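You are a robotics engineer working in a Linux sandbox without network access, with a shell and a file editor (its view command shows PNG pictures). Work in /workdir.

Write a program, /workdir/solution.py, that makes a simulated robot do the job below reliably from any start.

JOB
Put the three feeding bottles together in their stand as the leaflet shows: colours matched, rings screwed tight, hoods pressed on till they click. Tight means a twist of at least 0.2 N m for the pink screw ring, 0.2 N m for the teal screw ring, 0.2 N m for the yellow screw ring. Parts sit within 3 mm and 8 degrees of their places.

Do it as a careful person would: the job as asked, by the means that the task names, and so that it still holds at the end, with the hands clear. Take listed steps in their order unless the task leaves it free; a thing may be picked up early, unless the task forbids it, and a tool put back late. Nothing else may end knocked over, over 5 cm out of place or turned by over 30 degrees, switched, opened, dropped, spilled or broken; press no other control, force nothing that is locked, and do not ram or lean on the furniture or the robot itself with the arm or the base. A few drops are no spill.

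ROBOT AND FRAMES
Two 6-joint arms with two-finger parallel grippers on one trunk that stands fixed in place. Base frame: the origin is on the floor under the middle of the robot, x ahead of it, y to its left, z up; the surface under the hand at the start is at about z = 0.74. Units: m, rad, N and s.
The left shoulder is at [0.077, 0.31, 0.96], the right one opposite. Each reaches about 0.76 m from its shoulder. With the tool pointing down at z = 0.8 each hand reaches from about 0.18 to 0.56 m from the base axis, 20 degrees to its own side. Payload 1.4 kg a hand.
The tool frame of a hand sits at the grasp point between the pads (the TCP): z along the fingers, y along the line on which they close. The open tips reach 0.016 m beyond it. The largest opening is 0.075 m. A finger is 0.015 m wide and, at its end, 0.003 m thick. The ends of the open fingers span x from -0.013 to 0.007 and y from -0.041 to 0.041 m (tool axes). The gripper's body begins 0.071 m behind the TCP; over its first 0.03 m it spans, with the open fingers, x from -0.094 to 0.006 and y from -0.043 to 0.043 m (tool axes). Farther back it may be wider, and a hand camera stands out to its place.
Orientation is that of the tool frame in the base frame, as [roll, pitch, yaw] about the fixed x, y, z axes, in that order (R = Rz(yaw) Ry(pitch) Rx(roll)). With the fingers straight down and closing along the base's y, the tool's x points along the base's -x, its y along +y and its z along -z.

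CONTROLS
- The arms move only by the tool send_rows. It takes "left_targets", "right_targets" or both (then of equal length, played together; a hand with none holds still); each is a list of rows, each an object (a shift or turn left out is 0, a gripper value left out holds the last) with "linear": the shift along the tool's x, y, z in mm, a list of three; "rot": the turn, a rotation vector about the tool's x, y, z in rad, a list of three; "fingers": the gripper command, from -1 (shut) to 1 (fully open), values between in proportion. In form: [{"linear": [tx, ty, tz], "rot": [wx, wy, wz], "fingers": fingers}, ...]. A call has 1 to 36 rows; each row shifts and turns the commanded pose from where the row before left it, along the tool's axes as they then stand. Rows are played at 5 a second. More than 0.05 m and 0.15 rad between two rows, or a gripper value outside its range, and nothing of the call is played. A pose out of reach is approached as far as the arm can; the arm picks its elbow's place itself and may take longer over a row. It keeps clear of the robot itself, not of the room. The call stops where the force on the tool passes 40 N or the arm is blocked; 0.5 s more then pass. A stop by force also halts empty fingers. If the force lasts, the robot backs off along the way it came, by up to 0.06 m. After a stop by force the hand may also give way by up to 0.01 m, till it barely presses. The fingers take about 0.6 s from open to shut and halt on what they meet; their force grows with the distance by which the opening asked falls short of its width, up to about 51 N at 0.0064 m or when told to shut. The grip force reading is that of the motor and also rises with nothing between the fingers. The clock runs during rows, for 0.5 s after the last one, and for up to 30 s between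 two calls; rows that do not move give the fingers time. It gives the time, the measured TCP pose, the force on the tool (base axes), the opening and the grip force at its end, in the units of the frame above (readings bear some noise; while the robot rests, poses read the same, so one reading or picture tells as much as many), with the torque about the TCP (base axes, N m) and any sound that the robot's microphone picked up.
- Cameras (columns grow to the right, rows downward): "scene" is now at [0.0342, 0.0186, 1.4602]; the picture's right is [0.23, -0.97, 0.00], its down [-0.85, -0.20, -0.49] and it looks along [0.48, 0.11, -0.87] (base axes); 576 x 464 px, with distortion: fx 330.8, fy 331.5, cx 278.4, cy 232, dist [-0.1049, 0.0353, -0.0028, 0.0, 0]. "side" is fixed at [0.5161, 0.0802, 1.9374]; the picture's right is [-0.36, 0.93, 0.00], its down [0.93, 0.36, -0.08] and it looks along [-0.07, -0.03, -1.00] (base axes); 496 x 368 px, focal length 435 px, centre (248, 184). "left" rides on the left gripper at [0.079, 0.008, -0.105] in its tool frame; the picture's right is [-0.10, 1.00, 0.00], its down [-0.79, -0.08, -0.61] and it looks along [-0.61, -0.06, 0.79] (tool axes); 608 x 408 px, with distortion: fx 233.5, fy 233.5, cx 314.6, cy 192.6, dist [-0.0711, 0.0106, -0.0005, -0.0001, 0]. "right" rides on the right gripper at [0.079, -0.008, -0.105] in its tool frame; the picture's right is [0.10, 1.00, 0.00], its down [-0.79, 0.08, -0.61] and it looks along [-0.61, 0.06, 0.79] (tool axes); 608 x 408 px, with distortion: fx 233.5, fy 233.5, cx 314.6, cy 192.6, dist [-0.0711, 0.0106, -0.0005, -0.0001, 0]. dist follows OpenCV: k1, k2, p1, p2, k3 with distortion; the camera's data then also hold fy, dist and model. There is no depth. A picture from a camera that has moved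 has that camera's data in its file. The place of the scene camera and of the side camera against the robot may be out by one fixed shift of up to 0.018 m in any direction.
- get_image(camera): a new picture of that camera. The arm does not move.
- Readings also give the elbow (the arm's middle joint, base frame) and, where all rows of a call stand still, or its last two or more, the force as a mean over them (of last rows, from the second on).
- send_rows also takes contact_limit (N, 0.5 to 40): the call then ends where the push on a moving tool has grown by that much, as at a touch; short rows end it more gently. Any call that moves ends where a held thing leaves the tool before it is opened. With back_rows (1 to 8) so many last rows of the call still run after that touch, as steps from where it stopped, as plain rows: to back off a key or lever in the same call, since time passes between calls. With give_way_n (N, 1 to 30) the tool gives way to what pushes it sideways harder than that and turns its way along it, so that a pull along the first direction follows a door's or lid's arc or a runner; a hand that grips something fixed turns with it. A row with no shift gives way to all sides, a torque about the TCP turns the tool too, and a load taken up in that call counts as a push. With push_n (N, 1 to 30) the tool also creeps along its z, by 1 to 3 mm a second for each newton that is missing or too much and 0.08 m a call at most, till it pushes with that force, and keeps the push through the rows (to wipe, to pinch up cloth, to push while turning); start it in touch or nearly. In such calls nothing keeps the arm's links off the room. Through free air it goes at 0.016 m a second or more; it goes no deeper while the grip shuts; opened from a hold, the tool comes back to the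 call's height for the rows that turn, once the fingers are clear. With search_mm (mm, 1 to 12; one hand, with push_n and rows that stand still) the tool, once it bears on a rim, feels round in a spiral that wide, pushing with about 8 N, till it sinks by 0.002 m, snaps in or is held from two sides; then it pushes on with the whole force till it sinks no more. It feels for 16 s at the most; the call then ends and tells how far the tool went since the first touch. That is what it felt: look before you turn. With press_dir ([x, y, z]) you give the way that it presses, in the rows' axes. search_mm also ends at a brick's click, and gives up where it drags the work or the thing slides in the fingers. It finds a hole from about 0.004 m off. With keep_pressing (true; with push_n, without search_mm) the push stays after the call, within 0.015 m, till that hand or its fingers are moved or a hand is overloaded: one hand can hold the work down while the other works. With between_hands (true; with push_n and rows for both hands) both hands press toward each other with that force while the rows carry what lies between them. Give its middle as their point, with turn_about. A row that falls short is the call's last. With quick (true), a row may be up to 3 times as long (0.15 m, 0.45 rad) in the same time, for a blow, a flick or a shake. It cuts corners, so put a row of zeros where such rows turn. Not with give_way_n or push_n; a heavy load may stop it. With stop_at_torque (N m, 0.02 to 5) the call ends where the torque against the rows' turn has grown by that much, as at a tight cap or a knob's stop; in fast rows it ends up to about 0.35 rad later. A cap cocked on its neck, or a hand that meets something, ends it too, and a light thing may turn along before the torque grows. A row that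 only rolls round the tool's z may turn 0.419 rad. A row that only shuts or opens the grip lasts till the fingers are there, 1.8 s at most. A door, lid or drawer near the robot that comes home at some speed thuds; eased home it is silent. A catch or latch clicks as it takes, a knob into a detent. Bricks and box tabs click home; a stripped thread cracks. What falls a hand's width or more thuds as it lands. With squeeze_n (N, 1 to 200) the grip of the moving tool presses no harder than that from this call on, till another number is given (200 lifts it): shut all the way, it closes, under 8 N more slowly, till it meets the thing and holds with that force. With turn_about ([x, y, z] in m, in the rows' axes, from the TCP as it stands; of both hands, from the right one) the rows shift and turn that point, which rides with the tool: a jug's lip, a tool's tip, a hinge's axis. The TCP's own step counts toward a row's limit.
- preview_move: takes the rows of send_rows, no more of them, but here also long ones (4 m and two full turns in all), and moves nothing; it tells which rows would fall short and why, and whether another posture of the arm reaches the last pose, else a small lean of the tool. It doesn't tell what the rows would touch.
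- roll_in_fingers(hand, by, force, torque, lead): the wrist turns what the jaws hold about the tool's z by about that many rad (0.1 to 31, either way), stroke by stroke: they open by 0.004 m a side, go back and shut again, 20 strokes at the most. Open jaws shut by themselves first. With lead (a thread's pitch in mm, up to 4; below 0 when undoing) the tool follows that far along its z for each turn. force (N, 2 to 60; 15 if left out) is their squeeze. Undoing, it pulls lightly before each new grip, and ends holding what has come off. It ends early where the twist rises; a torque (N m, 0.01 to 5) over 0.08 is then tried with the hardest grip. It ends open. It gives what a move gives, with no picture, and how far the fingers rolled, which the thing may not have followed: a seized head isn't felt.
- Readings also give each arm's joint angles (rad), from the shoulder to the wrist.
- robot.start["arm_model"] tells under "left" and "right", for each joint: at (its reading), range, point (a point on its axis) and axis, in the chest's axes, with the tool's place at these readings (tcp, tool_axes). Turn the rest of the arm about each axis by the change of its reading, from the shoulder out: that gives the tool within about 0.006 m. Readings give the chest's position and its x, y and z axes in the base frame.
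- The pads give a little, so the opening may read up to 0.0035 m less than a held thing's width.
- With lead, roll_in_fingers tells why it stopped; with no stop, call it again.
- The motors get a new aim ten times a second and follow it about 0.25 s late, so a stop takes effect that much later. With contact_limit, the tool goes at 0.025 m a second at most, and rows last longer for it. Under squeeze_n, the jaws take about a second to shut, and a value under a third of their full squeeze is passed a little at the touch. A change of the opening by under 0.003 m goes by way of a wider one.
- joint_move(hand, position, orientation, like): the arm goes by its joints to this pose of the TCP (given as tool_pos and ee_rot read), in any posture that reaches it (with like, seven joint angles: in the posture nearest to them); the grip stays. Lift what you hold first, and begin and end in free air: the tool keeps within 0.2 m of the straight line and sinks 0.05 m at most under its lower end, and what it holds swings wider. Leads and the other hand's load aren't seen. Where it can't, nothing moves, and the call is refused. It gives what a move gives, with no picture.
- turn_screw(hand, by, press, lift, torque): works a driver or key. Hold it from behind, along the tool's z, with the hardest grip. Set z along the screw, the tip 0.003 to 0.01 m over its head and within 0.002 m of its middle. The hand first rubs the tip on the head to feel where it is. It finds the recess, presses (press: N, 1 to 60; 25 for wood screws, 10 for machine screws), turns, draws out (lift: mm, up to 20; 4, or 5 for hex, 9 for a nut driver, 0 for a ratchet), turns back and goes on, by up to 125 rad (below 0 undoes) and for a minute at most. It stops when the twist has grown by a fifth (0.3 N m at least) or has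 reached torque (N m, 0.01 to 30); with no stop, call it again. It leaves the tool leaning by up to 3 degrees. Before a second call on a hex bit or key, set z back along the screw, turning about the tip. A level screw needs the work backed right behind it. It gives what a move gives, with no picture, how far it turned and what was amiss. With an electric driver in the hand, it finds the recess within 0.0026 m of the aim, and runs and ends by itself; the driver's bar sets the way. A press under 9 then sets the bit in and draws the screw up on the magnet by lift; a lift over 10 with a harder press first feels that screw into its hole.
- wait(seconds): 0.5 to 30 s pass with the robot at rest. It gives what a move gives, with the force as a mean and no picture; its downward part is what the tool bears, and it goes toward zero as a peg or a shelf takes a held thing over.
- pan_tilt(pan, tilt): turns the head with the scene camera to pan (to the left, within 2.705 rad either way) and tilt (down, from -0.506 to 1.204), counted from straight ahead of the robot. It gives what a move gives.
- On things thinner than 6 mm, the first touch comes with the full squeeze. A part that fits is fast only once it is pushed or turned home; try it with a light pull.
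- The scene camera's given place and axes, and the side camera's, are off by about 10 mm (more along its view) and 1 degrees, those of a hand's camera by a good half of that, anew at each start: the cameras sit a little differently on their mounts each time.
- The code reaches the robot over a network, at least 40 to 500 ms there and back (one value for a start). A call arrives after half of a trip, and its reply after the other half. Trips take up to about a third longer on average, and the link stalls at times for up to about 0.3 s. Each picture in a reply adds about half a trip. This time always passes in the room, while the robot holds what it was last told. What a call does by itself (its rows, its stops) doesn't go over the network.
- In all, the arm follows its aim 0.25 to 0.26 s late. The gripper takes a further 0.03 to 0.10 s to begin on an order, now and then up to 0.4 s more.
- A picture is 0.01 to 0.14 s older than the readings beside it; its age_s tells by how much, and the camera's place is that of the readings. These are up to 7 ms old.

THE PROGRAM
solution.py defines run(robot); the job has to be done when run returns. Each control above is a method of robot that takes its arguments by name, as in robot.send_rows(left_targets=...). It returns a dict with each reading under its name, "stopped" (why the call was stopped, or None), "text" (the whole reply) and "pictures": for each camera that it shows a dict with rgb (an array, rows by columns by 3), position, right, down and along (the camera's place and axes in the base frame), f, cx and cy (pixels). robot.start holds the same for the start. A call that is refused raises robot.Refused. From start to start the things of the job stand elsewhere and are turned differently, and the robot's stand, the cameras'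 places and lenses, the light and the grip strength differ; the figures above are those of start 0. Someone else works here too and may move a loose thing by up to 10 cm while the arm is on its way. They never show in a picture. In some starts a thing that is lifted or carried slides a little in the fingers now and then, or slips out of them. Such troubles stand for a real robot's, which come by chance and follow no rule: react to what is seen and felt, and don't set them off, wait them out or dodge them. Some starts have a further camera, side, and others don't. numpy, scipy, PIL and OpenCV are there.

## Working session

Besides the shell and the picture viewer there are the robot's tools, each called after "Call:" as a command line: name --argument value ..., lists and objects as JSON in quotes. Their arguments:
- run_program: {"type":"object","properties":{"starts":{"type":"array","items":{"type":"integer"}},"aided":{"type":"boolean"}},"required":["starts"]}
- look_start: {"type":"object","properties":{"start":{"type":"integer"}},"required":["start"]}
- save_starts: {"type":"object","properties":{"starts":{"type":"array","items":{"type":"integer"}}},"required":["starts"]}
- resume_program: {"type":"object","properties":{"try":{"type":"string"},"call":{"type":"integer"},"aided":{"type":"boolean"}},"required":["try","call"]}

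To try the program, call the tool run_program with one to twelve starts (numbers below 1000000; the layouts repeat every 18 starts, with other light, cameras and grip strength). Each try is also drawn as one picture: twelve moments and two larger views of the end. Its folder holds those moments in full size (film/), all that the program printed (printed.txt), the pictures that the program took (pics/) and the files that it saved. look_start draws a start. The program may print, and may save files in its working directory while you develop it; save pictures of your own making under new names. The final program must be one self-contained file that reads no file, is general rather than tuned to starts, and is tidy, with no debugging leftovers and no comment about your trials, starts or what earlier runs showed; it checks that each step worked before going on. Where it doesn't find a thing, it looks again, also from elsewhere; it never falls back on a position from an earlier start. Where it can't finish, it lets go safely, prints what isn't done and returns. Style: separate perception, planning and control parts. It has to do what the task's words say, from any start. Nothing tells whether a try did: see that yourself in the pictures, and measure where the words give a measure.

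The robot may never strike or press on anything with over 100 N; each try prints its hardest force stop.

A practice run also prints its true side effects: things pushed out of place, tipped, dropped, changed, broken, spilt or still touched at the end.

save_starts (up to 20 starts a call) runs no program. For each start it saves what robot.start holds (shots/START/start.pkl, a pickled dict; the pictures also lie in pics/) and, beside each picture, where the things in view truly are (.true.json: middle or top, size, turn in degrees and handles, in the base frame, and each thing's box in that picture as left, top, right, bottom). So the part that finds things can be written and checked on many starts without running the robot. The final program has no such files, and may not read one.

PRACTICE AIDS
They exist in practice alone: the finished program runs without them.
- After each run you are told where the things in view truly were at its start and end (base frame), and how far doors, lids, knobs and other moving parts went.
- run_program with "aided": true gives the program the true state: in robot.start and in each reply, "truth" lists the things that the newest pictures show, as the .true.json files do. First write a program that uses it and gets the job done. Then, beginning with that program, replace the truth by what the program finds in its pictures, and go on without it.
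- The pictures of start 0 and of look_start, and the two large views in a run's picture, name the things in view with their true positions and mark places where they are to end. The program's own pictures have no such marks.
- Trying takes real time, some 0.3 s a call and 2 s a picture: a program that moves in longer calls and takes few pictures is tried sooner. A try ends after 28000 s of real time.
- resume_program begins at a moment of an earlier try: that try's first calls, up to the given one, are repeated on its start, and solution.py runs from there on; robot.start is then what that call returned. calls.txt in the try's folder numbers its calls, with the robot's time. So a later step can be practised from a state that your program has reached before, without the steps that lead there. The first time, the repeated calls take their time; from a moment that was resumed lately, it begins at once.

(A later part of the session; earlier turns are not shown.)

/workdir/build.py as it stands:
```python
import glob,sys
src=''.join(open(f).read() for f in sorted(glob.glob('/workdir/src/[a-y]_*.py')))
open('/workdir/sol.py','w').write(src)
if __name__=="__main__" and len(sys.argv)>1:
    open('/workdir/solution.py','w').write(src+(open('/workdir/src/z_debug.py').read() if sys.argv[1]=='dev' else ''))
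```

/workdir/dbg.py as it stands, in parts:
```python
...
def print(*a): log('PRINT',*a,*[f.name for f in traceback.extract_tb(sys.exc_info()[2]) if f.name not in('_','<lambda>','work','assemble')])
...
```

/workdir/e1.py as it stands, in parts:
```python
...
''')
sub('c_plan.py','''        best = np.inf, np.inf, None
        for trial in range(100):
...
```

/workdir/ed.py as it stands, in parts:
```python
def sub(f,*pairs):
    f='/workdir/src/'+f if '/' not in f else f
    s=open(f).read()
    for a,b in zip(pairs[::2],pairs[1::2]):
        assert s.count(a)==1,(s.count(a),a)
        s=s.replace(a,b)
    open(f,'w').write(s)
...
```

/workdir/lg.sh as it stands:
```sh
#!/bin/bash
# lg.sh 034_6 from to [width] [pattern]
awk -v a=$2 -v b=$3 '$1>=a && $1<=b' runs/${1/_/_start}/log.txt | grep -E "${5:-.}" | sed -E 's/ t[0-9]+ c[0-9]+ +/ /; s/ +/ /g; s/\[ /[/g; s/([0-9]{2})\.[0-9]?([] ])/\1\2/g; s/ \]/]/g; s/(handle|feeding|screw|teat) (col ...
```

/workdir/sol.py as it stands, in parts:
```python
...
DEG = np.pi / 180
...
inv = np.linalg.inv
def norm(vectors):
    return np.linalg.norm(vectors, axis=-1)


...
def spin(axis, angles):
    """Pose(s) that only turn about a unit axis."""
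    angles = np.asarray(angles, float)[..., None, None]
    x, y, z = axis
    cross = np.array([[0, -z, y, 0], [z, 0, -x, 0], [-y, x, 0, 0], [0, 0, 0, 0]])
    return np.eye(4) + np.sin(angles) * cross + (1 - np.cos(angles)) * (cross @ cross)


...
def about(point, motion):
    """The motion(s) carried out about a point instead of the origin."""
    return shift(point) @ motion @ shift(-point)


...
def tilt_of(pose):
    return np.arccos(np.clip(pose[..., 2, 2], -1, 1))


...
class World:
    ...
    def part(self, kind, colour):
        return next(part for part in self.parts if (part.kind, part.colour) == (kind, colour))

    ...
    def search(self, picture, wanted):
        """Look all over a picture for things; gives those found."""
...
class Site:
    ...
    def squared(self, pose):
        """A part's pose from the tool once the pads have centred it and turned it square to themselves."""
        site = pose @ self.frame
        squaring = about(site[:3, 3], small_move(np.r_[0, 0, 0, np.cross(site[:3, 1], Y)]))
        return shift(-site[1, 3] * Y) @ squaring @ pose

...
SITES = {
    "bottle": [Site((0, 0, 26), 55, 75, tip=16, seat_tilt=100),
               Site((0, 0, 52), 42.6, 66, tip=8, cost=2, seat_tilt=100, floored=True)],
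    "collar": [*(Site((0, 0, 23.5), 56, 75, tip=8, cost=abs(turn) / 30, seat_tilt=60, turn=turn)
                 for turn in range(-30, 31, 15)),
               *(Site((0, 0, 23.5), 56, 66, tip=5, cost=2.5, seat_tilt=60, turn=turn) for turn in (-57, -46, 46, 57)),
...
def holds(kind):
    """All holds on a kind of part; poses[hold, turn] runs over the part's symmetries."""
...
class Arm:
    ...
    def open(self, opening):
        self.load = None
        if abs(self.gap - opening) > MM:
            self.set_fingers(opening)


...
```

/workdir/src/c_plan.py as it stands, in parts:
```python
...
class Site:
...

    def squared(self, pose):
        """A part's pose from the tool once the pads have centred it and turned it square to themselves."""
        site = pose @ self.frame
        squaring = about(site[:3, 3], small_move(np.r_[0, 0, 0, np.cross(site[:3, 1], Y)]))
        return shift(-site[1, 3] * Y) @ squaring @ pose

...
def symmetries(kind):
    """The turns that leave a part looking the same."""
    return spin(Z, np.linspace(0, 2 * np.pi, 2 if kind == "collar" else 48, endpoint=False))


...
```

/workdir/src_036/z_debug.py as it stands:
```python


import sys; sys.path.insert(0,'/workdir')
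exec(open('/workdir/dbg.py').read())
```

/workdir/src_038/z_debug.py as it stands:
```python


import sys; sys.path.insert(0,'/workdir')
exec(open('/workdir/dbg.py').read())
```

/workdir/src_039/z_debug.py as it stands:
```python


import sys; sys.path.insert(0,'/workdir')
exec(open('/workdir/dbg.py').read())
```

Call:
run_program --starts '[72,73,76,78,79,80,81,82,85,87,88,89]' --aided true

```text
start 72: the program ran to its end; ended at 334 s after 125 calls; force stops 0; side effects: none; picture: runs/046_start72/film.png
truly, at the start (base frame, m): white bottle stand middle [0.464, 0.236, 0.754], turned -35.0 degrees; pink feeding bottle middle [0.309, 0.488, 0.802], turned -28.0 degrees; pink handle collar middle [0.585, 0.564, 0.775], turned -92.0 degrees; vent straw middle [0.622, -0.088, 0.755], turned 74.0 degrees; teat middle [0.479, 0.051, 0.76], turned 168.0 degrees; teal feeding bottle middle [0.582, 0.447, 0.806], turned -92.0 degrees; teal handle collar middle [0.357, 0.632, 0.769], turned 142.0 degrees; vent straw middle [0.375, -0.315, 0.753], turned -102.0 degrees; teat middle [0.456, -0.094, 0.764], turned 96.0 degrees; yellow feeding bottle middle [0.398, 0.452, 0.806], turned -92.0 degrees; yellow handle collar middle [0.493, 0.567, 0.775], turned -92.0 degrees; vent straw middle [0.525, -0.249, 0.756], turned -34.0 degrees; teat middle [0.442, -0.211, 0.764], turned -90.0 degrees; pink screw ring middle [0.346, 0.051, 0.75], turned 179.0 degrees; pink teat hood middle [0.719, -0.192, 0.766], turned 28.0 degrees; teal screw ring middle [0.362, -0.035, 0.754], turned -90.0 degrees
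truly, at the end (base frame, m): white bottle stand middle [0.464, 0.236, 0.754], turned -35.0 degrees; pink feeding bottle middle [0.309, 0.488, 0.802], turned -28.0 degrees; pink handle collar middle [0.585, 0.564, 0.775], turned -92.0 degrees; vent straw middle [0.374, 0.111, 0.753], turned 88.0 degrees; teat middle [0.479, 0.051, 0.76], turned 168.0 degrees; teal feeding bottle middle [0.582, 0.447, 0.806], turned -92.0 degrees; teal handle collar middle [0.357, 0.632, 0.769], turned 142.0 degrees; vent straw middle [0.375, -0.315, 0.753], turned -102.0 degrees; teat middle [0.459, -0.095, 0.764], turned 96.0 degrees; yellow feeding bottle middle [0.398, 0.452, 0.806], turned -92.0 degrees; yellow handle collar middle [0.493, 0.567, 0.775], turned -92.0 degrees; vent straw middle [0.346, 0.183, 0.753], turned -44.0 degrees; teat middle [0.444, -0.212, 0.764], turned -91.0 degrees; pink screw ring middle [0.346, 0.051, 0.75], turned 179.0 degrees; pink teat hood middle [0.611, 0.061, 0.766], turned 52.0 degrees; teal screw ring middle [0.365, -0.035, 0.754], turned -90.0 degrees

start 73: the program ran to its end; ended at 255 s after 133 calls; force stops 0; side effects: none; picture: runs/046_start73/film.png
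truly, at the start (base frame, m): white bottle stand middle [0.505, 0.175, 0.754], turned -90.0 degrees; pink feeding bottle middle [0.469, 0.443, 0.806], turned -91.0 degrees; pink handle collar middle [0.585, 0.605, 0.756], turned -1.0 degrees; vent straw middle [0.319, -0.192, 0.756], turned -107.0 degrees; teat middle [0.744, -0.112, 0.76], turned -54.0 degrees; teal feeding bottle middle [0.608, 0.342, 0.802], turned -82.0 degrees; teal handle collar middle [0.36, 0.308, 0.767], turned 51.0 degrees; vent straw middle [0.335, -0.051, 0.755], turned 16.0 degrees; teat middle [0.316, 0.103, 0.76], turned 83.0 degrees; yellow feeding bottle middle [0.377, 0.445, 0.806], turned -91.0 degrees; yellow handle collar middle [0.331, 0.646, 0.767], turned -122.0 degrees; vent straw middle [0.382, -0.373, 0.753], turned -162.0 degrees; teat middle [0.468, -0.273, 0.764], turned 56.0 degrees; pink screw ring middle [0.353, -0.26, 0.754], turned -90.0 degrees; pink teat hood middle [0.621, 0.177, 0.766], turned 61.0 degrees; teal screw ring middle [0.386, 0.037, 0.75], turned -89.0 degrees
truly, at the end (base frame, m): white bottle stand middle [0.505, 0.175, 0.754], turned -90.0 degrees; pink feeding bottle middle [0.469, 0.443, 0.806], turned -91.0 degrees; pink handle collar middle [0.585, 0.605, 0.756], turned -1.0 degrees; vent straw middle [0.319, -0.192, 0.756], turned -107.0 degrees; teat middle [0.598, -0.372, 0.76], turned -110.0 degrees; teal feeding bottle middle [0.608, 0.342, 0.802], turned -82.0 degrees; teal handle collar middle [0.36, 0.308, 0.767], turned 51.0 degrees; vent straw middle [0.335, -0.051, 0.755], turned 16.0 degrees; teat middle [0.316, 0.103, 0.76], turned 83.0 degrees; yellow feeding bottle middle [0.377, 0.445, 0.806], turned -91.0 degrees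; yellow handle collar middle [0.331, 0.646, 0.767], turned -122.0 degrees; vent straw middle [0.382, -0.373, 0.753], turned -162.0 degrees; teat middle [0.378, 0.128, 0.76], turned 109.0 degrees; pink screw ring middle [0.353, -0.26, 0.754], turned -90.0 degrees; pink teat hood middle [0.621, 0.177, 0.766], turned 61.0 degrees; teal screw ring middle [0.386, 0.037, 0.75], turned -89.0 degrees

start 76: the program ran to its end; ended at 280 s after 108 calls; force stops 0; side effects: none; picture: runs/046_start76/film.png
truly, at the start (base frame, m): white bottle stand middle [0.404, 0.191, 0.754], turned 75.0 degrees; pink feeding bottle middle [0.463, 0.508, 0.806], turned 35.0 degrees; pink handle collar middle [0.582, 0.593, 0.769], turned -110.0 degrees; vent straw middle [0.261, 0.069, 0.753], turned 6.0 degrees; teat middle [0.351, -0.388, 0.76], turned -90.0 degrees; teal feeding bottle middle [0.581, 0.282, 0.802], turned -165.0 degrees; teal handle collar middle [0.275, 0.576, 0.757], turned -88.0 degrees; vent straw middle [0.396, -0.093, 0.757], turned -55.0 degrees; teat middle [0.392, -0.173, 0.764], turned -90.0 degrees; yellow feeding bottle middle [0.338, 0.44, 0.806], turned -90.0 degrees; yellow handle collar middle [0.419, 0.63, 0.756], turned 153.0 degrees; vent straw middle [0.618, -0.08, 0.753], turned -1.0 degrees; teat middle [0.392, -0.261, 0.764], turned -90.0 degrees; pink screw ring middle [0.461, -0.357, 0.75], turned 18.0 degrees; pink teat hood middle [0.568, 0.119, 0.766], turned -169.0 degrees; teal screw ring middle [0.312, -0.085, 0.754], turned -90.0 degrees
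truly, at the end (base frame, m): white bottle stand middle [0.404, 0.191, 0.754], turned 75.0 degrees; pink feeding bottle middle [0.463, 0.508, 0.806], turned 35.0 degrees; pink handle collar middle [0.582, 0.593, 0.769], turned -110.0 degrees; vent straw middle [0.261, 0.069, 0.753], turned 6.0 degrees; teat middle [0.351, -0.388, 0.76], turned -90.0 degrees; teal feeding bottle middle [0.581, 0.282, 0.802], turned -165.0 degrees; teal handle collar middle [0.275, 0.576, 0.757], turned -88.0 degrees; vent straw middle [0.489, 0.04, 0.753], turned -42.0 degrees; teat middle [0.392, -0.173, 0.764], turned -90.0 degrees; yellow feeding bottle middle [0.338, 0.44, 0.806], turned -90.0 degrees; yellow handle collar middle [0.419, 0.63, 0.756], turned 153.0 degrees; vent straw middle [0.291, 0.171, 0.753], turned 174.0 degrees; teat middle [0.392, -0.261, 0.764], turned -90.0 degrees; pink screw ring middle [0.461, -0.357, 0.75], turned 18.0 degrees; pink teat hood middle [0.568, 0.119, 0.766], turned -169.0 degrees; teal screw ring middle [0.312, -0.085, 0.754], turned -90.0 degrees

start 78: the program ran to its end; ended at 243 s after 114 calls; force stops 0; side effects: none; picture: runs/046_start78/film.png
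truly, at the start (base frame, m): white bottle stand middle [0.385, 0.135, 0.754], turned -89.0 degrees; pink feeding bottle middle [0.421, 0.397, 0.806], turned -92.0 degrees; pink handle collar middle [0.575, 0.198, 0.767], turned -83.0 degrees; vent straw middle [0.484, 0.106, 0.753], turned -146.0 degrees; teat middle [0.502, -0.059, 0.76], turned -107.0 degrees; teal feeding bottle middle [0.627, 0.401, 0.802], turned 79.0 degrees; teal handle collar middle [0.277, 0.466, 0.769], turned 105.0 degrees; vent straw middle [0.625, -0.378, 0.753], turned 164.0 degrees; teat middle [0.399, -0.258, 0.764], turned -124.0 degrees; yellow feeding bottle middle [0.558, 0.311, 0.802], turned -94.0 degrees; yellow handle collar middle [0.59, 0.518, 0.769], turned -37.0 degrees; vent straw middle [0.463, -0.386, 0.753], turned -84.0 degrees; teat middle [0.332, -0.467, 0.76], turned 94.0 degrees; pink screw ring middle [0.501, -0.182, 0.754], turned 161.0 degrees; pink teat hood middle [0.278, -0.034, 0.766], turned 91.0 degrees; teal screw ring middle [0.285, 0.056, 0.75], turned 97.0 degrees
truly, at the end (base frame, m): white bottle stand middle [0.385, 0.135, 0.754], turned -89.0 degrees; pink feeding bottle middle [0.421, 0.397, 0.806], turned -92.0 degrees; pink handle collar middle [0.575, 0.198, 0.767], turned -83.0 degrees; vent straw middle [0.284, 0.148, 0.753], turned 178.0 degrees; teat middle [0.502, -0.059, 0.76], turned -107.0 degrees; teal feeding bottle middle [0.627, 0.401, 0.802], turned 79.0 degrees; teal handle collar middle [0.277, 0.466, 0.769], turned 105.0 degrees; vent straw middle [0.634, -0.42, 0.753], turned 50.0 degrees; teat middle [0.399, -0.258, 0.764], turned -124.0 degrees; yellow feeding bottle middle [0.558, 0.311, 0.802], turned -94.0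 degrees; yellow handle collar middle [0.59, 0.518, 0.769], turned -37.0 degrees; vent straw middle [0.578, -0.016, 0.753], turned 3.0 degrees; teat middle [0.332, -0.467, 0.76], turned 94.0 degrees; pink screw ring middle [0.501, -0.182, 0.754], turned 161.0 degrees; pink teat hood middle [0.278, -0.034, 0.766], turned 91.0 degrees; teal screw ring middle [0.285, 0.056, 0.75], turned 97.0 degrees

start 79: the program ran to its end; ended at 352 s after 152 calls; force stops 0; side effects: none; picture: runs/046_start79/film.png
truly, at the start (base frame, m): white bottle stand middle [0.586, 0.133, 0.754], turned -93.0 degrees; pink feeding bottle middle [0.477, 0.413, 0.806], turned -90.0 degrees; pink handle collar middle [0.5, 0.586, 0.761], turned -51.0 degrees; vent straw middle [0.376, 0.08, 0.753], turned -39.0 degrees; teat middle [0.492, -0.033, 0.76], turned 90.0 degrees; teal feeding bottle middle [0.467, 0.184, 0.802], turned 20.0 degrees; teal handle collar middle [0.348, 0.202, 0.767], turned -121.0 degrees; vent straw middle [0.701, -0.359, 0.753], turned -137.0 degrees; teat middle [0.36, -0.024, 0.76], turned 88.0 degrees; yellow feeding bottle middle [0.449, 0.266, 0.802], turned 85.0 degrees; yellow handle collar middle [0.72, 0.491, 0.767], turned -140.0 degrees; vent straw middle [0.373, -0.216, 0.758], turned 126.0 degrees; teat middle [0.474, -0.214, 0.764], turned -160.0 degrees; pink screw ring middle [0.472, -0.407, 0.75], turned 180.0 degrees; pink teat hood middle [0.72, -0.139, 0.766], turned -69.0 degrees; teal screw ring middle [0.362, -0.135, 0.754], turned -90.0 degrees
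truly, at the end (base frame, m): white bottle stand middle [0.586, 0.133, 0.754], turned -93.0 degrees; pink feeding bottle middle [0.477, 0.413, 0.806], turned -90.0 degrees; pink handle collar middle [0.5, 0.586, 0.761], turned -51.0 degrees; vent straw middle [0.376, 0.08, 0.753], turned -39.0 degrees; teat middle [0.492, -0.033, 0.76], turned 90.0 degrees; teal feeding bottle middle [0.467, 0.184, 0.802], turned 20.0 degrees; teal handle collar middle [0.348, 0.202, 0.767], turned -121.0 degrees; vent straw middle [0.444, 0.041, 0.753], turned -50.0 degrees; teat middle [0.36, -0.024, 0.76], turned 88.0 degrees; yellow feeding bottle middle [0.449, 0.266, 0.802], turned 85.0 degrees; yellow handle collar middle [0.72, 0.491, 0.767], turned -140.0 degrees; vent straw middle [0.364, 0.301, 0.753], turned -179.0 degrees; teat middle [0.474, -0.214, 0.764], turned -160.0 degrees; pink screw ring middle [0.472, -0.407, 0.75], turned 180.0 degrees; pink teat hood middle [0.314, 0.112, 0.766], turned 14.0 degrees; teal screw ring middle [0.362, -0.135, 0.754], turned -90.0 degrees

start 80: the program ran to its end; ended at 452 s after 205 calls; force stops 0; side effects: none; picture: runs/046_start80/film.png
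truly, at the start (base frame, m): white bottle stand middle [0.549, 0.138, 0.754], turned -89.0 degrees; pink feeding bottle middle [0.53, 0.39, 0.806], turned -90.0 degrees; pink handle collar middle [0.643, 0.568, 0.769], turned -141.0 degrees; vent straw middle [0.721, -0.315, 0.753], turned 29.0 degrees; teat middle [0.405, 0.018, 0.76], turned 17.0 degrees; teal feeding bottle middle [0.436, 0.451, 0.806], turned 128.0 degrees; teal handle collar middle [0.789, 0.441, 0.767], turned 157.0 degrees; vent straw middle [0.681, -0.21, 0.756], turned 73.0 degrees; teat middle [0.338, -0.199, 0.76], turned -174.0 degrees; yellow feeding bottle middle [0.448, 0.27, 0.802], turned 164.0 degrees; yellow handle collar middle [0.53, 0.507, 0.775], turned -90.0 degrees; vent straw middle [0.602, -0.256, 0.757], turned -63.0 degrees; teat middle [0.492, -0.311, 0.764], turned -90.0 degrees; pink screw ring middle [0.412, -0.311, 0.754], turned -90.0 degrees; pink teat hood middle [0.409, -0.405, 0.766], turned -121.0 degrees; teal screw ring middle [0.404, 0.13, 0.75], turned 173.0 degrees
truly, at the end (base frame, m): white bottle stand middle [0.549, 0.138, 0.754], turned -89.0 degrees; pink feeding bottle middle [0.53, 0.39, 0.806], turned -90.0 degrees; pink handle collar middle [0.643, 0.568, 0.769], turned -141.0 degrees; vent straw middle [0.354, 0.116, 0.753], turned -6.0 degrees; teat middle [0.405, 0.018, 0.76], turned 17.0 degrees; teal feeding bottle middle [0.436, 0.451, 0.806], turned 128.0 degrees; teal handle collar middle [0.789, 0.441, 0.767], turned 157.0 degrees; vent straw middle [0.46, 0.054, 0.753], turned 170.0 degrees; teat middle [0.422, 0.66, 0.76], turned -63.0 degrees; yellow feeding bottle middle [0.448, 0.27, 0.802], turned 164.0 degrees; yellow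 handle collar middle [0.53, 0.507, 0.775], turned -90.0 degrees; vent straw middle [0.426, -0.024, 0.753], turned -45.0 degrees; teat middle [0.356, -0.06, 0.76], turned -53.0 degrees; pink screw ring middle [0.41, -0.311, 0.754], turned -90.0 degrees; pink teat hood middle [0.409, -0.405, 0.766], turned -121.0 degrees; teal screw ring middle [0.404, 0.13, 0.75], turned 173.0 degrees

start 81: the program ran to its end; ended at 585 s after 253 calls; force stops 0; side effects: feeder vent on the floor; yellow feeder hood on the floor; picture: runs/046_start81/film.png
truly, at the start (base frame, m): white bottle stand middle [0.555, 0.125, 0.754], turned -90.0 degrees; pink feeding bottle middle [0.786, 0.408, 0.802], turned -12.0 degrees; pink handle collar middle [0.679, 0.586, 0.767], turned 121.0 degrees; vent straw middle [0.609, -0.118, 0.761], turned -9.0 degrees; teat middle [0.341, 0.158, 0.76], turned 45.0 degrees; teal feeding bottle middle [0.647, 0.28, 0.802], turned 5.0 degrees; teal handle collar middle [0.415, 0.585, 0.769], turned 86.0 degrees; vent straw middle [0.742, -0.203, 0.753], turned 161.0 degrees; teat middle [0.615, -0.415, 0.76], turned 90.0 degrees; yellow feeding bottle middle [0.447, 0.18, 0.802], turned 137.0 degrees; yellow handle collar middle [0.53, 0.507, 0.775], turned -90.0 degrees; vent straw middle [0.475, -0.151, 0.757], turned 6.0 degrees; teat middle [0.508, -0.417, 0.76], turned 73.0 degrees; pink screw ring middle [0.427, -0.02, 0.75], turned 135.0 degrees; pink teat hood middle [0.435, -0.44, 0.766], turned -86.0 degrees; teal screw ring middle [0.412, -0.135, 0.754], turned -90.0 degrees
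truly, at the end (base frame, m): white bottle stand middle [0.555, 0.125, 0.754], turned -90.0 degrees; pink feeding bottle middle [0.786, 0.408, 0.802], turned -12.0 degrees; pink handle collar middle [0.679, 0.586, 0.767], turned 121.0 degrees; vent straw middle [0.221, 0.039, 0.055], turned 49.0 degrees; teat middle [0.341, 0.158, 0.76], turned 45.0 degrees; teal feeding bottle middle [0.647, 0.28, 0.802], turned 5.0 degrees; teal handle collar middle [0.415, 0.585, 0.769], turned 86.0 degrees; vent straw middle [0.409, 0.049, 0.753], turned -145.0 degrees; teat middle [0.361, 0.315, 0.76], turned 167.0 degrees; yellow feeding bottle middle [0.447, 0.18, 0.802], turned 137.0 degrees; yellow handle collar middle [0.53, 0.507, 0.775], turned -90.0 degrees; vent straw middle [0.477, -0.151, 0.757], turned 6.0 degrees; teat middle [0.555, -0.4, 0.76], turned 43.0 degrees; pink screw ring middle [0.427, -0.02, 0.75], turned 135.0 degrees; pink teat hood middle [0.435, -0.44, 0.766], turned -86.0 degrees; teal screw ring middle [0.411, -0.135, 0.754], turned -90.0 degrees

start 82: the program ran to its end; ended at 513 s after 193 calls; force stops 0; side effects: none; picture: runs/046_start82/film.png
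truly, at the start (base frame, m): white bottle stand middle [0.37, 0.21, 0.754], turned -19.0 degrees; pink feeding bottle middle [0.38, 0.49, 0.806], turned -90.0 degrees; pink handle collar middle [0.526, 0.63, 0.769], turned -36.0 degrees; vent straw middle [0.318, 0.044, 0.753], turned -104.0 degrees; teat middle [0.577, -0.351, 0.76], turned 124.0 degrees; teal feeding bottle middle [0.485, 0.357, 0.802], turned -83.0 degrees; teal handle collar middle [0.246, 0.668, 0.767], turned 54.0 degrees; vent straw middle [0.477, 0.032, 0.758], turned 150.0 degrees; teat middle [0.429, -0.347, 0.76], turned -91.0 degrees; yellow feeding bottle middle [0.332, 0.366, 0.802], turned -121.0 degrees; yellow handle collar middle [0.38, 0.607, 0.775], turned -90.0 degrees; vent straw middle [0.529, -0.13, 0.76], turned 3.0 degrees; teat middle [0.342, -0.211, 0.764], turned -90.0 degrees; pink screw ring middle [0.262, -0.211, 0.754], turned -90.0 degrees; pink teat hood middle [0.701, -0.047, 0.766], turned -74.0 degrees; teal screw ring middle [0.388, 0.045, 0.75], turned 180.0 degrees
truly, at the end (base frame, m): white bottle stand middle [0.37, 0.21, 0.754], turned -19.0 degrees; pink feeding bottle middle [0.38, 0.49, 0.806], turned -90.0 degrees; pink handle collar middle [0.526, 0.63, 0.769], turned -36.0 degrees; vent straw middle [0.318, 0.044, 0.753], turned -104.0 degrees; teat middle [0.577, -0.351, 0.76], turned 124.0 degrees; teal feeding bottle middle [0.485, 0.357, 0.802], turned -83.0 degrees; teal handle collar middle [0.246, 0.668, 0.767], turned 54.0 degrees; vent straw middle [0.477, 0.032, 0.758], turned 150.0 degrees; teat middle [0.429, -0.347, 0.76], turned -91.0 degrees; yellow feeding bottle middle [0.332, 0.366, 0.802], turned -121.0 degrees; yellow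 handle collar middle [0.38, 0.607, 0.775], turned -90.0 degrees; vent straw middle [0.302, -0.327, 0.753], turned -91.0 degrees; teat middle [0.285, 0.114, 0.76], turned -30.0 degrees; pink screw ring middle [0.264, -0.211, 0.754], turned -90.0 degrees; pink teat hood middle [0.62, -0.257, 0.766], turned -93.0 degrees; teal screw ring middle [0.388, 0.045, 0.75], turned 180.0 degrees

start 85: the program ran to its end; ended at 533 s after 235 calls; force stops 0; side effects: none; picture: runs/046_start85/film.png
truly, at the start (base frame, m): white bottle stand middle [0.505, 0.125, 0.754], turned -90.0 degrees; pink feeding bottle middle [0.39, 0.243, 0.802], turned 143.0 degrees; pink handle collar middle [0.572, 0.507, 0.775], turned -90.0 degrees; vent straw middle [0.599, 0.124, 0.753], turned -40.0 degrees; teat middle [0.416, -0.039, 0.76], turned 61.0 degrees; teal feeding bottle middle [0.682, 0.498, 0.802], turned -68.0 degrees; teal handle collar middle [0.343, 0.371, 0.769], turned 53.0 degrees; vent straw middle [0.569, -0.195, 0.757], turned -24.0 degrees; teat middle [0.436, -0.192, 0.764], turned 26.0 degrees; yellow feeding bottle middle [0.616, 0.302, 0.802], turned 145.0 degrees; yellow handle collar middle [0.48, 0.507, 0.775], turned -90.0 degrees; vent straw middle [0.581, -0.075, 0.758], turned 159.0 degrees; teat middle [0.405, -0.461, 0.76], turned 175.0 degrees; pink screw ring middle [0.362, -0.311, 0.754], turned -90.0 degrees; pink teat hood middle [0.667, -0.405, 0.766], turned 178.0 degrees; teal screw ring middle [0.343, 0.117, 0.75], turned -93.0 degrees
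truly, at the end (base frame, m): white bottle stand middle [0.505, 0.125, 0.754], turned -90.0 degrees; pink feeding bottle middle [0.39, 0.243, 0.802], turned 143.0 degrees; pink handle collar middle [0.572, 0.507, 0.775], turned -90.0 degrees; vent straw middle [0.301, -0.022, 0.753], turned 2.0 degrees; teat middle [0.416, -0.039, 0.76], turned 61.0 degrees; teal feeding bottle middle [0.682, 0.498, 0.802], turned -68.0 degrees; teal handle collar middle [0.343, 0.371, 0.769], turned 53.0 degrees; vent straw middle [0.36, 0.025, 0.753], turned -49.0 degrees; teat middle [0.436, -0.192, 0.764], turned 26.0 degrees; yellow feeding bottle middle [0.616, 0.302, 0.802], turned 145.0 degrees; yellow handle collar middle [0.48, 0.507, 0.775], turned -90.0 degrees; vent straw middle [0.335, 0.219, 0.753], turned 4.0 degrees; teat middle [0.411, 0.086, 0.76], turned -110.0 degrees; pink screw ring middle [0.362, -0.311, 0.754], turned -90.0 degrees; pink teat hood middle [0.399, 0.171, 0.766], turned -70.0 degrees; teal screw ring middle [0.343, 0.117, 0.75], turned -93.0 degrees

start 87: the program ran to its end; ended at 339 s after 146 calls; force stops 0; side effects: none; picture: runs/046_start87/film.png
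truly, at the start (base frame, m): white bottle stand middle [0.455, 0.175, 0.754], turned -90.0 degrees; pink feeding bottle middle [0.43, 0.44, 0.806], turned -90.0 degrees; pink handle collar middle [0.574, 0.624, 0.767], turned -50.0 degrees; vent straw middle [0.477, -0.323, 0.753], turned 66.0 degrees; teat middle [0.748, -0.087, 0.76], turned 116.0 degrees; teal feeding bottle middle [0.331, 0.304, 0.802], turned -161.0 degrees; teal handle collar middle [0.413, 0.627, 0.769], turned -105.0 degrees; vent straw middle [0.288, 0.004, 0.753], turned -76.0 degrees; teat middle [0.412, -0.173, 0.764], turned -90.0 degrees; yellow feeding bottle middle [0.338, 0.44, 0.806], turned -90.0 degrees; yellow handle collar middle [0.555, 0.34, 0.767], turned 91.0 degrees; vent straw middle [0.755, -0.111, 0.753], turned -110.0 degrees; teat middle [0.241, -0.266, 0.76], turned -122.0 degrees; pink screw ring middle [0.291, -0.375, 0.75], turned -5.0 degrees; pink teat hood middle [0.491, -0.173, 0.77], turned -90.0 degrees; teal screw ring middle [0.302, 0.178, 0.75], turned 10.0 degrees
truly, at the end (base frame, m): white bottle stand middle [0.455, 0.175, 0.754], turned -90.0 degrees; pink feeding bottle middle [0.43, 0.44, 0.806], turned -90.0 degrees; pink handle collar middle [0.574, 0.624, 0.767], turned -50.0 degrees; vent straw middle [0.477, -0.323, 0.753], turned 66.0 degrees; teat middle [0.329, 0.238, 0.76], turned 148.0 degrees; teal feeding bottle middle [0.331, 0.304, 0.802], turned -161.0 degrees; teal handle collar middle [0.413, 0.627, 0.769], turned -105.0 degrees; vent straw middle [0.288, 0.004, 0.753], turned -76.0 degrees; teat middle [0.412, -0.173, 0.764], turned -90.0 degrees; yellow feeding bottle middle [0.338, 0.44, 0.806], turned -90.0 degrees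; yellow handle collar middle [0.555, 0.34, 0.767], turned 91.0 degrees; vent straw middle [0.566, 0.155, 0.753], turned -4.0 degrees; teat middle [0.241, -0.266, 0.76], turned -122.0 degrees; pink screw ring middle [0.291, -0.375, 0.75], turned -5.0 degrees; pink teat hood middle [0.491, -0.173, 0.77], turned -90.0 degrees; teal screw ring middle [0.302, 0.178, 0.75], turned 10.0 degrees

start 88: the program ran to its end; ended at 515 s after 235 calls; force stops 0; side effects: none; picture: runs/046_start88/film.png
truly, at the start (base frame, m): white bottle stand middle [0.521, 0.068, 0.754], turned -95.0 degrees; pink feeding bottle middle [0.405, 0.243, 0.802], turned -84.0 degrees; pink handle collar middle [0.701, 0.417, 0.769], turned -6.0 degrees; vent straw middle [0.634, 0.026, 0.753], turned 86.0 degrees; teat middle [0.413, -0.106, 0.76], turned 6.0 degrees; teal feeding bottle middle [0.349, 0.421, 0.802], turned -9.0 degrees; teal handle collar middle [0.436, 0.462, 0.775], turned -90.0 degrees; vent straw middle [0.671, -0.439, 0.753], turned -56.0 degrees; teat middle [0.506, -0.457, 0.76], turned -68.0 degrees; yellow feeding bottle middle [0.379, 0.149, 0.802], turned -67.0 degrees; yellow handle collar middle [0.528, 0.462, 0.775], turned -90.0 degrees; vent straw middle [0.71, -0.403, 0.753], turned -75.0 degrees; teat middle [0.739, -0.248, 0.76], turned 112.0 degrees; pink screw ring middle [0.382, -0.433, 0.75], turned -16.0 degrees; pink teat hood middle [0.571, -0.273, 0.77], turned -90.0 degrees; teal screw ring middle [0.398, -0.033, 0.75], turned -11.0 degrees
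truly, at the end (base frame, m): white bottle stand middle [0.521, 0.068, 0.754], turned -95.0 degrees; pink feeding bottle middle [0.405, 0.243, 0.802], turned -84.0 degrees; pink handle collar middle [0.701, 0.417, 0.769], turned -6.0 degrees; vent straw middle [0.436, 0.616, 0.753], turned 104.0 degrees; teat middle [0.413, -0.106, 0.76], turned 6.0 degrees; teal feeding bottle middle [0.349, 0.421, 0.802], turned -9.0 degrees; teal handle collar middle [0.436, 0.462, 0.775], turned -90.0 degrees; vent straw middle [0.413, 0.066, 0.753], turned -47.0 degrees; teat middle [0.354, -0.091, 0.76], turned -24.0 degrees; yellow feeding bottle middle [0.379, 0.149, 0.802], turned -67.0 degrees; yellow handle collar middle [0.528, 0.462, 0.775], turned -90.0 degrees; vent straw middle [0.622, -0.053, 0.753], turned -51.0 degrees; teat middle [0.354, 0.088, 0.76], turned 120.0 degrees; pink screw ring middle [0.382, -0.433, 0.75], turned -16.0 degrees; pink teat hood middle [0.571, -0.273, 0.77], turned -90.0 degrees; teal screw ring middle [0.398, -0.033, 0.75], turned -11.0 degrees

start 89: the program ran to its end; ended at 539 s after 244 calls; force stops 0; side effects: none; picture: runs/046_start89/film.png
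truly, at the start (base frame, m): white bottle stand middle [0.494, 0.15, 0.754], turned -91.0 degrees; pink feeding bottle middle [0.593, 0.139, 0.802], turned -82.0 degrees; pink handle collar middle [0.658, 0.567, 0.756], turned -26.0 degrees; vent straw middle [0.554, -0.098, 0.758], turned 2.0 degrees; teat middle [0.712, -0.357, 0.76], turned 121.0 degrees; teal feeding bottle middle [0.626, 0.3, 0.802], turned -124.0 degrees; teal handle collar middle [0.325, 0.587, 0.767], turned -164.0 degrees; vent straw middle [0.675, -0.212, 0.753], turned 164.0 degrees; teat middle [0.309, -0.034, 0.76], turned 101.0 degrees; yellow feeding bottle middle [0.37, 0.178, 0.802], turned 159.0 degrees; yellow handle collar middle [0.529, 0.579, 0.769], turned 93.0 degrees; vent straw middle [0.56, -0.426, 0.753], turned 154.0 degrees; teat middle [0.442, -0.311, 0.764], turned -90.0 degrees; pink screw ring middle [0.38, -0.408, 0.75], turned 163.0 degrees; pink teat hood middle [0.554, -0.275, 0.77], turned 159.0 degrees; teal screw ring middle [0.449, -0.13, 0.754], turned 22.0 degrees
truly, at the end (base frame, m): white bottle stand middle [0.494, 0.15, 0.754], turned -91.0 degrees; pink feeding bottle middle [0.593, 0.139, 0.802], turned -82.0 degrees; pink handle collar middle [0.658, 0.567, 0.756], turned -26.0 degrees; vent straw middle [0.358, 0.074, 0.753], turned -59.0 degrees; teat middle [0.505, -0.393, 0.76], turned 99.0 degrees; teal feeding bottle middle [0.626, 0.3, 0.802], turned -124.0 degrees; teal handle collar middle [0.325, 0.587, 0.767], turned -164.0 degrees; vent straw middle [0.353, 0.273, 0.753], turned -49.0 degrees; teat middle [0.309, -0.034, 0.76], turned 101.0 degrees; yellow feeding bottle middle [0.37, 0.178, 0.802], turned 159.0 degrees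; yellow handle collar middle [0.529, 0.579, 0.769], turned 93.0 degrees; vent straw middle [0.599, 0.027, 0.753], turned 140.0 degrees; teat middle [0.44, -0.307, 0.764], turned -88.0 degrees; pink screw ring middle [0.38, -0.408, 0.75], turned 163.0 degrees; pink teat hood middle [0.328, 0.12, 0.766], turned -139.0 degrees; teal screw ring middle [0.443, -0.126, 0.754], turned 23.0 degrees
```

```bash
cd /workdir; cat > hp.py <<'EOF'
import glob,re,sys
for f in sorted(glob.glob('runs/%s_start*/log.txt'%sys.argv[1])):
    o=[f[14:-8]]
    for l in open(f):
        n=l.split()[0] if l.split() else ''
        if m:=re.search(r'HARD \w+ (\w+)',l): o.append('\n   '+m[1])
        elif m:=re.search(r' pick (\w).*site (\d+).*tilt (\d+) incl (-?\d+) \[(.*)\]',l): o.append('@%s %s(%s)t%s i%s e%s'%(n,m[1],m[2],m[3],m[4],m[5].split()[2]))
        elif m:=re.search(r'  grip (\S+)',l): o.append('g%.0f'%(float(m[1])*1000))
        elif 'PRINT' in l: o.append('<'+l.split('PRINT')[1].strip()[4:45]+'>')
        elif ' OK ' in l: o.append('OK')
        elif 'CRASH' in l: o.append('CRASH')
    print(*o)
EOF
python3 hp.py 046
```

```text
72 
   straw @61 r(8)t37 i2 e-47. g31 <of the right arm's reach _run set_down se> OK 
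   straw @85 r(8)t20 i8 e6. g31 OK 
   hood @107 r(1)t54 i0 e-40. g52 OK
73 
   teat @49 r(1)t17 i0 e21. g13 OK 
   teat @68 r(1)t54 i-5 e-50. g12 OK 
   hood @92 r(0)t42 i0 e-49. <right hand is held off its aim _run pick > @107 r(1)t47 i0 e-46. <right hand is held off its aim _run pick > @118 r(0)t41 i0 e-50. g54 OK
76 
   straw @48 l(8)t40 i5 e1. g31 OK 
   straw @69 r(5)t39 i-14 e-41. g22 OK 
   hood @93 r(0)t47 i0 e-53. g55 OK
78 
   straw @49 r(8)t21 i13 e33. g31 OK 
   straw @74 l(3)t2 i0 e-34. g6 OK 
   straw @94 r(8)t29 i-3 e-22. g32 OK
79 
   straw @49 l(10)t34 i8 e-34. g31 OK 
   straw @71 r(10)t32 i-14 e-46. g31 <right hand is held off its aim _run set_d> OK 
   hood @112 r(1)t53 i0 e-42. g52 OK 
   hood @135 r(1)t36 i0 e-33. g50 OK
80 
   straw @49 r(8)t45 i0 e16. g31 OK 
   straw <blue straw is not where it was _run pick> <blue straw has moved _run pick> <blue straw is not where it was _run pick> @94 r(1)t39 i15 e-50. g41 OK 
   straw @119 r(8)t51 i18 e-44. g31 OK 
   teat @141 r(1)t0 i0 e-19. g14 OK 
   teat @162 l(1)t29 i0 e-27. g12 OK 
   hood @189 r(0)t48 i0 e-49. g54 OK
81 
   straw @49 r(8)t42 i0 e-4. g30 g22 <blue straw slid in the fingers _run set_d> OK 
   straw @79 r(6)t55 i18 e-48. g23 OK 
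   teat @102 r(1)t53 i0 e8. g12 OK 
   teat <white teat is not where it was _run pick> @167 r(0)t11 i0 e-14. g34 OK 
   hood @186 r(1)t42 i0 e14. g55 OK 
   hood @205 r(1)t61 i-27 e-60. g56 g28 <yellow hood slid in the fingers _run set_> g0 <yellow hood slipped out of the fingers _r> <yellow hood is not where it was _run pick>
82 
   straw @49 r(10)t6 i0 e-24. g30 <right hand is held off its aim _run set_d> <right hand is held off its aim _run set_d> <right hand is held off its aim _run set_d> OK 
   teat @90 r(1)t17 i0 e46. g13 OK 
   hood @109 r(1)t54 i0 e-47. g54 OK 
   hood <yellow hood is not where it was _run pick> <yellow hood is not where it was _run pick> @178 l(0)t2 i1 e-35. g55 OK
85 
   straw @50 r(8)t34 i0 e7. g31 OK 
   straw @73 l(8)t24 i-1 e-31. g31 OK 
   straw @95 r(10)t33 i-15 e-42. <right hand is held off its aim _run pick > @114 l(7)t33 i-28 e-46. g40 OK 
   teat @135 r(1)t47 i0 e50. g13 OK 
   hood @156 r(1)t36 i0 e-41. g54 OK 
   hood <ay to take the teal hood _run pick> <ay to take the teal hood _run pick> <ay to take the teal hood _run pick> <ay to take the teal hood _run pick> <ay to take the teal hood _run pick> 
   hood <ay to take the yellow hood _run pick> <ay to take the yellow hood _run pick> <ay to take the yellow hood _run pick> <ay to take the yellow hood _run pick> <ay to take the yellow hood _run pick>
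87 
   straw <blue straw is not where it was _run pick> @61 r(10)t54 i-14 e-50. g31 <right hand is held off its aim _run set_d> g0 <blue straw slipped out of the fingers _ru> @101 l(1)t6 i0 e-17. g41 OK 
   teat @128 r(1)t60 i-22 e-56. g13 OK
88 
   straw @49 r(8)t36 i9 e-29. g31 OK 
   straw @70 r(2)t48 i-27 e-57. g26 OK 
   straw @95 l(7)t43 i-21 e-55. g41 OK 
   teat <white teat is not where it was _run pick> <white teat is not where it was _run pick> @162 r(0)t17 i0 e-3. g33 OK 
   teat @182 r(1)t53 i0 e-47. <right hand is held off its aim _run pick > @193 r(1)t53 i0 e-48. g11 OK 
   ring <ay to take the pink ring _run pick> <ay to take the pink ring _run pick> <ay to take the pink ring _run pick>
89 
   straw @48 l(5)t44 i-13 e-37. g20 OK 
   straw @71 r(10)t44 i-15 e-46. g29 g0 <blue straw slipped out of the fingers _ru> @125 l(10)t18 i-18 e57. g31 g0 <blue straw slipped out of the fingers _ru> @160 l(8)t24 i9 e-2. g31 OK 
   straw @179 r(10)t22 i0 e-28. g31 OK 
   teat @205 r(1)t47 i0 e-31. g12 OK 
   hood @227 r(0)t42 i0 e23. g54 OK
```

```bash
cd /workdir && ./lg.sh 046_81 49 75 190; echo; ./lg.sh 046_82 49 84 190; echo;  ./lg.sh 046_89 71 84 190;  ./lg.sh 046_89 125 140 190
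```

```text
49 look right 8 d [-0.7 -0. 0.1] bad
49 pick right straw [610 -120 761] y-9 t81 true [609 -118 761] y-9 t82 site 8 cost 12 tilt 42 incl 0 [13 53 -4. 2. 14 -17]
51 settle 2 [0.4 0.9 0.8] F [-1.4 0.6 0.9] 
52 settle 1 [-0.8 -0.2 -0.5] F [0.1 0. 0.5] 
53 MOVED vent straw [475 -151 757] t76 [479 -151 757] t76 close_on grip set_fingers
53 grip 0.0304 [-0.1 0.2 -0.4]
54 MOVED vent straw [609 -118 761] t82 [609 -116 787] t81 _run pick glide
54 glide [0.3 0. -4.4] F [-0.5 -0.2 -0.9] straw [597 -126 772] y27 t52 true [609 -116 787] y-9 t81 gap 0.0304
55 look right 6 d [-0.1 -0.5 -0.1] bad blue_straw(1.0 0.25 0.6 6) blue_straw(0.6 0.51 0.7 0) HELD [2.7 23 29] [-12 -43 -35]
55 relay [418 67 754]
57 look right 4 d [0. -0.8 0.4] bad blue_straw(1.0 0.08 0.8 3) HELD [2.7 23 29] [-12 -43 -35]
58 MOVED vent straw [424 51 776] t67 [428 52 757] t84 set_down settle glide
58 ! {'stopped in row 6 (right hand)': 'the held thing left the tool; the commanded pose is now the measured one'}
59 grip 0.0223 [0.1 -0. -0.1]
59 settle 2 [0.9 1.6 3.5] F [-0.6 -0.7 2.8] straw [419 69 763] y-59 t78 true [428 52 758] y-94 t84
59 PRINT the blue straw slid in the fingers _run set_down settle glide follow send _check_load
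59 FIND ['blue straw']
60 MOVED vent straw [428 52 757] t84 [336 -269 1237] t95 park go travel
62 look scene 19 d bad blue_straw(0.9 0.33 0.3 0) HELD [-11 5.2 46] [-6.7 -13 -55]
62 relay [358 -4.7 780]
63 MOVED vent straw [336 -269 1237] t95 [341 23 829] t74 hover go travel
64 look right 10 d [-1. 0.1 -0.2] bad blue_straw(0.8 0.16 0.4 0) HELD [-11 5.1 46] [-6.7 -13 -55]
65 MOVED vent straw [341 23 829] t74 [341 23 804] t74 set_down settle glide
65 settle 1 [-0. -0.1 -0.8] F [0.5 0.4 -0.2] straw [358 -4.9 785] y22 t0 true [341 23 804] y18 t74
66 MOVED vent straw [341 23 804] t74 [341 23 796] t74 _run set_down glide
66 glide [-0.2 -0.5 -2.3] F [1. 0.8 1.] straw [358 -5.3 777] y22 t0 true [341 23 796] y19 t74 gap 0.0196
67 MOVED vent straw [341 23 796] t74 [218 40 60] t78 let_go open set_fingers
67 ! {'heard': 'thud'}
68 MOVED vent straw [218 40 60] t78 [221 38 55] t70 set_down let_go glide
68 relay done straw [358 -5.3 780] y22 t0 true [479 -151 757] y6 t76
70 look right 6 d [-0.2 0.4 0.2] bad blue_straw(1.0 0.00 0.0 0)
72 look right 9 d [0. 0. 0.1] bad blue_straw(0.9 0.00 0.0 0)
74 look right 8 d [-0.6 -0.1 -0.2] bad blue_straw(1.0 0.00 0.0 0)
74 OK straw [358 -5.3 780] y22 t0 true [479 -151 757] y6 t76
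74 HARD straw [745 -204 753] y157 t77 true [742 -203 753] y161 t76 30

49 look right 5 d [-0.3 -0.2 0.3] bad blue_straw(0.8 0.48 0.4 1) white_teat(0.9 0.00 0.4 0)
49 pick right straw [531 -129 759] y-23 t81 true [529 -130 760] y3 t82 site 10 cost 13 tilt 6 incl 0 [19 57 -24 58 7. -93]
51 settle 2 [1.5 0.6 -0.2] F [0.8 0.3 1.6] 
54 settle 3 [-1.2 -0.4 -0.9] F [-2.8 -1. 1.] 
55 grip 0.0305 [0.8 0.2 2.5]
56 MOVED vent straw [529 -130 760] t82 [530 -130 787] t82 _run pick glide
56 glide [-0.7 -0.3 -2.9] F [-0.7 0.2 0.1] straw [537 -137 806] y-56 t119 true [530 -130 787] y1 t82 gap 0.0305
57 look right 5 d [0.4 -0.4 1.2] bad blue_straw(0.6 0.41 0.5 1) white_teat(0.9 0.35 0.5 0) HELD [-16 -24 -3.5] [23 45 26]
57 relay [287 115 754]
58 MOVED vent straw [530 -130 787] t82 [284 129 773] t41 hover go travel
59 look right 8 d [1.2 0.2 -0.] bad blue_straw(0.6 0.28 0.7 2) HELD [-16 -24 -3.5] [23 45 26]
62 settle 3 [-0.7 5.1 13] F [-2.7 -2.8 4.3] straw [286 120 772] y-125 t76 true [285 125 765] y-75 t58
62 PRINT the right hand is held off its aim _run set_down settle
62 FIND ['blue straw']
64 look scene 18 d bad blue_straw(0.1 0.00 0.0 0) blue_straw(1.0 0.68 0.4 0) HELD [-16 -24 -3.5] [23 45 26]
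66 look right 8 d [-0.4 -0.3 -0.3] bad HELD [-21 -23 -3.4] [29 42 25]
66 relay [287 115 754]
68 look right 10 d [0.9 -0.1 -0.1] bad HELD [-18 -24 -2.8] [26 45 22]
71 settle 3 [1.2 1.1 8.8] F [-1.8 -2.6 3.9] straw [288 116 768] y-123 t78 true [286 119 762] y-71 t63
71 PRINT the right hand is held off its aim _run set_down settle
71 relay [299 -328 754]
73 look right 8 d [-0.1 -1.3 0.9] bad blue_straw(0.6 0.54 0.8 0) teal_ring(1.0 0.52 0.3 0) HELD [-18 -24 -2.7] [25 45 22]
76 settle 3 [-2.8 0.6 5.7] F [0.8 0. 7.4] straw [296 -327 765] y-118 t77 true [295 -325 758] y-85 t68
76 PRINT the right hand is held off its aim _run set_down settle
76 relay [299 -328 754]
78 look right 7 d [-0.8 0.1 0.3] bad blue_straw(0.6 0.35 0.7 2) teal_ring(1.0 0.54 0.3 0) HELD [-18 -24 -2.7] [26 45 22]
80 settle 2 [-0.9 -0.1 4.3] F [0.6 -0.3 3.4] straw [298 -328 764] y-119 t77 true [299 -326 757] y-92 t70
81 glide [-2. 0. 9.2] F [2. 0.7 6.9] straw [297 -328 762] y-118 t77 true [298 -326 755] y-95 t73 gap 0.0302
82 MOVED vent straw [299 -326 757] t70 [302 -327 753] t76 let_go open set_fingers
83 relay done straw [297 -328 754] y-119 t78 true [302 -327 753] y-91 t76

71 look right 1 d [-0.4 -0.5 -0.3] bad
71 pick right straw [667 -218 753] y160 t77 true [675 -212 753] y164 t76 site 10 cost 19 tilt 44 incl -15 [17 74 -46 26 -27 10]
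77 settle 6 [0.5 -0.7 -0.1] F [4.7 0.6 -1.1] 
81 settle 4 [0.2 -0.3 2.2] F [-1.9 -0.8 -0.5] 
82 grip 0.0288 [1.7 0. -2.2]
83 MOVED vent straw [675 -212 753] t76 [677 -202 795] t76 _run pick glide
83 glide [3.8 1.7 12] F [-2.8 -2. 1.3] straw [676 -202 822] y169 t131 true [677 -202 795] y162 t76 gap 0.0288
84 look right 1 d [0. -0.1 0.2] bad blue_straw(0.9 0.08 0.4 0) HELD [-6.3 -28 -3.7] [12 51 21]
84 relay [346 270 768]
125 look left 10 d [-0.3 -0. 0.1] bad
125 pick left straw [318 241 752] y-110 t76 true [322 244 753] y-152 t76 site 10 cost 9.6 tilt 18 incl -18 [6. 16 57 10 -17 -33]
127 settle 2 [-0.2 -0.1 -2.4] F [-0.2 0.8 0.2] 
131 settle 4 [-2.2 -0. -0.3] F [-0.2 0.4 0.7] 
132 MOVED vent straw [323 245 753] t76 [320 243 753] t76 close_on grip set_fingers
132 grip 0.0306 [-0. -0. 0.5]
133 MOVED vent straw [320 243 753] t76 [317 251 782] t76 _run pick glide
133 glide [3.7 1.4 0.5] F [-0.1 0.4 -1.2] straw [308 248 809] y-133 t128 true [317 251 782] y-157 t76 gap 0.0306
134 look left 9 d [0.1 0.2 -0.1] bad blue_straw(0.8 0.14 0.7 5) HELD [-13 -28 -1.2] [15 51 20]
134 relay [346 270 754]
135 MOVED vent straw [317 251 782] t76 [351 235 753] t76 hover go travel
135 ! {'stopped in row 12 (left hand)': 'the held thing left the tool; the commanded pose is now the measured one'}
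136 MOVED vent straw [351 235 753] t76 [351 229 753] t76 _check_load grip set_fingers
136 grip 0.0 [-0.4 -0.9 -0.2]
136 PRINT the blue straw slipped out of the fingers _run set_down hover go travel follow send _check_load
136 FIND ['blue straw']
139 look scene 18 d bad blue_straw(1.0 0.54 0.5 0) blue_straw(1.0 0.47 0.3 0)
139 found straw [375 198 754] y169 t78 true [351 229 753] y-94 t76
```

```bash
cd /workdir && grep -n "squared\|change_axes" src_035/*.py src_036/*.py src_038/*.py | grep -v "def \|b_see"; python3 - <<'EOF'
import build
from sol import *
for kind,si in(('hood',1),('straw',8),('collar',24)):
    H=holds(kind);i=[k for k,s in enumerate(H.sites) if s==SITES[kind][si]];i=i[len(i)//2];s=H.sites[i]
    for t in range(0,H.poses.shape[1],max(1,H.poses.shape[1]//4)):
        g=H.poses[i,t];p=s.squared(inv(g@about(s.contact,spin(X,.2))));print(kind,t,((p@g)[:3,3]*1000).round(),round(tilt_of(g@p)/DEG))
EOF
```

```text
src_035/e_job.py:171:        part.place(arm.tool, site.squared(inv(arm.tool.pose) @ part.pose), (0.7, 0.4, 0.7),
src_036/e_job.py:167:        part.place(arm.tool, site.squared(inv(arm.tool.pose) @ part.pose), (0.7, 0.4, 0.7),
src_038/e_job.py:163:        part.place(arm.tool, site.squared(inv(arm.tool.pose) @ part.pose), (0.7, 0.4, 0.7),
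hood 0 [ 0. -0.  0.] 0
hood 12 [-2. -2.  0.] 11
hood 24 [-0. -2.  0.] 23
hood 36 [0. 1. 0.] 11
straw 0 [ 0. -0.  0.] 0
straw 12 [-2. -8.  3.] 45
straw 24 [ 2. -8.  4.] 67
straw 36 [ 1. -1.  0.] 45
collar 0 [ 0. -0.  0.] 0
collar 1 [-0. -0. -1.] 0
```

```bash
cd /workdir && python3 - <<'EOF'
from ed import *
sub('c_plan.py','''    def squared(self, pose):
        """A part's pose from the tool once the pads have centred it and turned it square to themselves."""
        site = pose @ self.frame
''','''    def squared(self, kind, pose):
        """A part's pose from the tool once the pads have centred it and turned it square to themselves."""
        site = max(pose @ symmetries(kind) @ self.frame, key=lambda site: site[1, 1] - 20 * norm(site[:3, 3] - self.contact))
''')
sub('e_job.py','site.squared(inv(','site.squared(part.kind, inv(')
EOF
./lg.sh 046_80 62 94 200 'look\|found\|PRINT\|HARD\|MOVED'; echo; ./lg.sh 046_81 114 167 170 'look\|found\|PRINT\|HARD\|MOVED'; echo; ./lg.sh 046_82 124 178 170 'look\|found\|PRINT\|HARD\|MOVED'; echo; ./lg.sh 046_88 110 162 170 'look\|found\|PRINT\|HARD\|MOVED'
```

```text
(no output)
```

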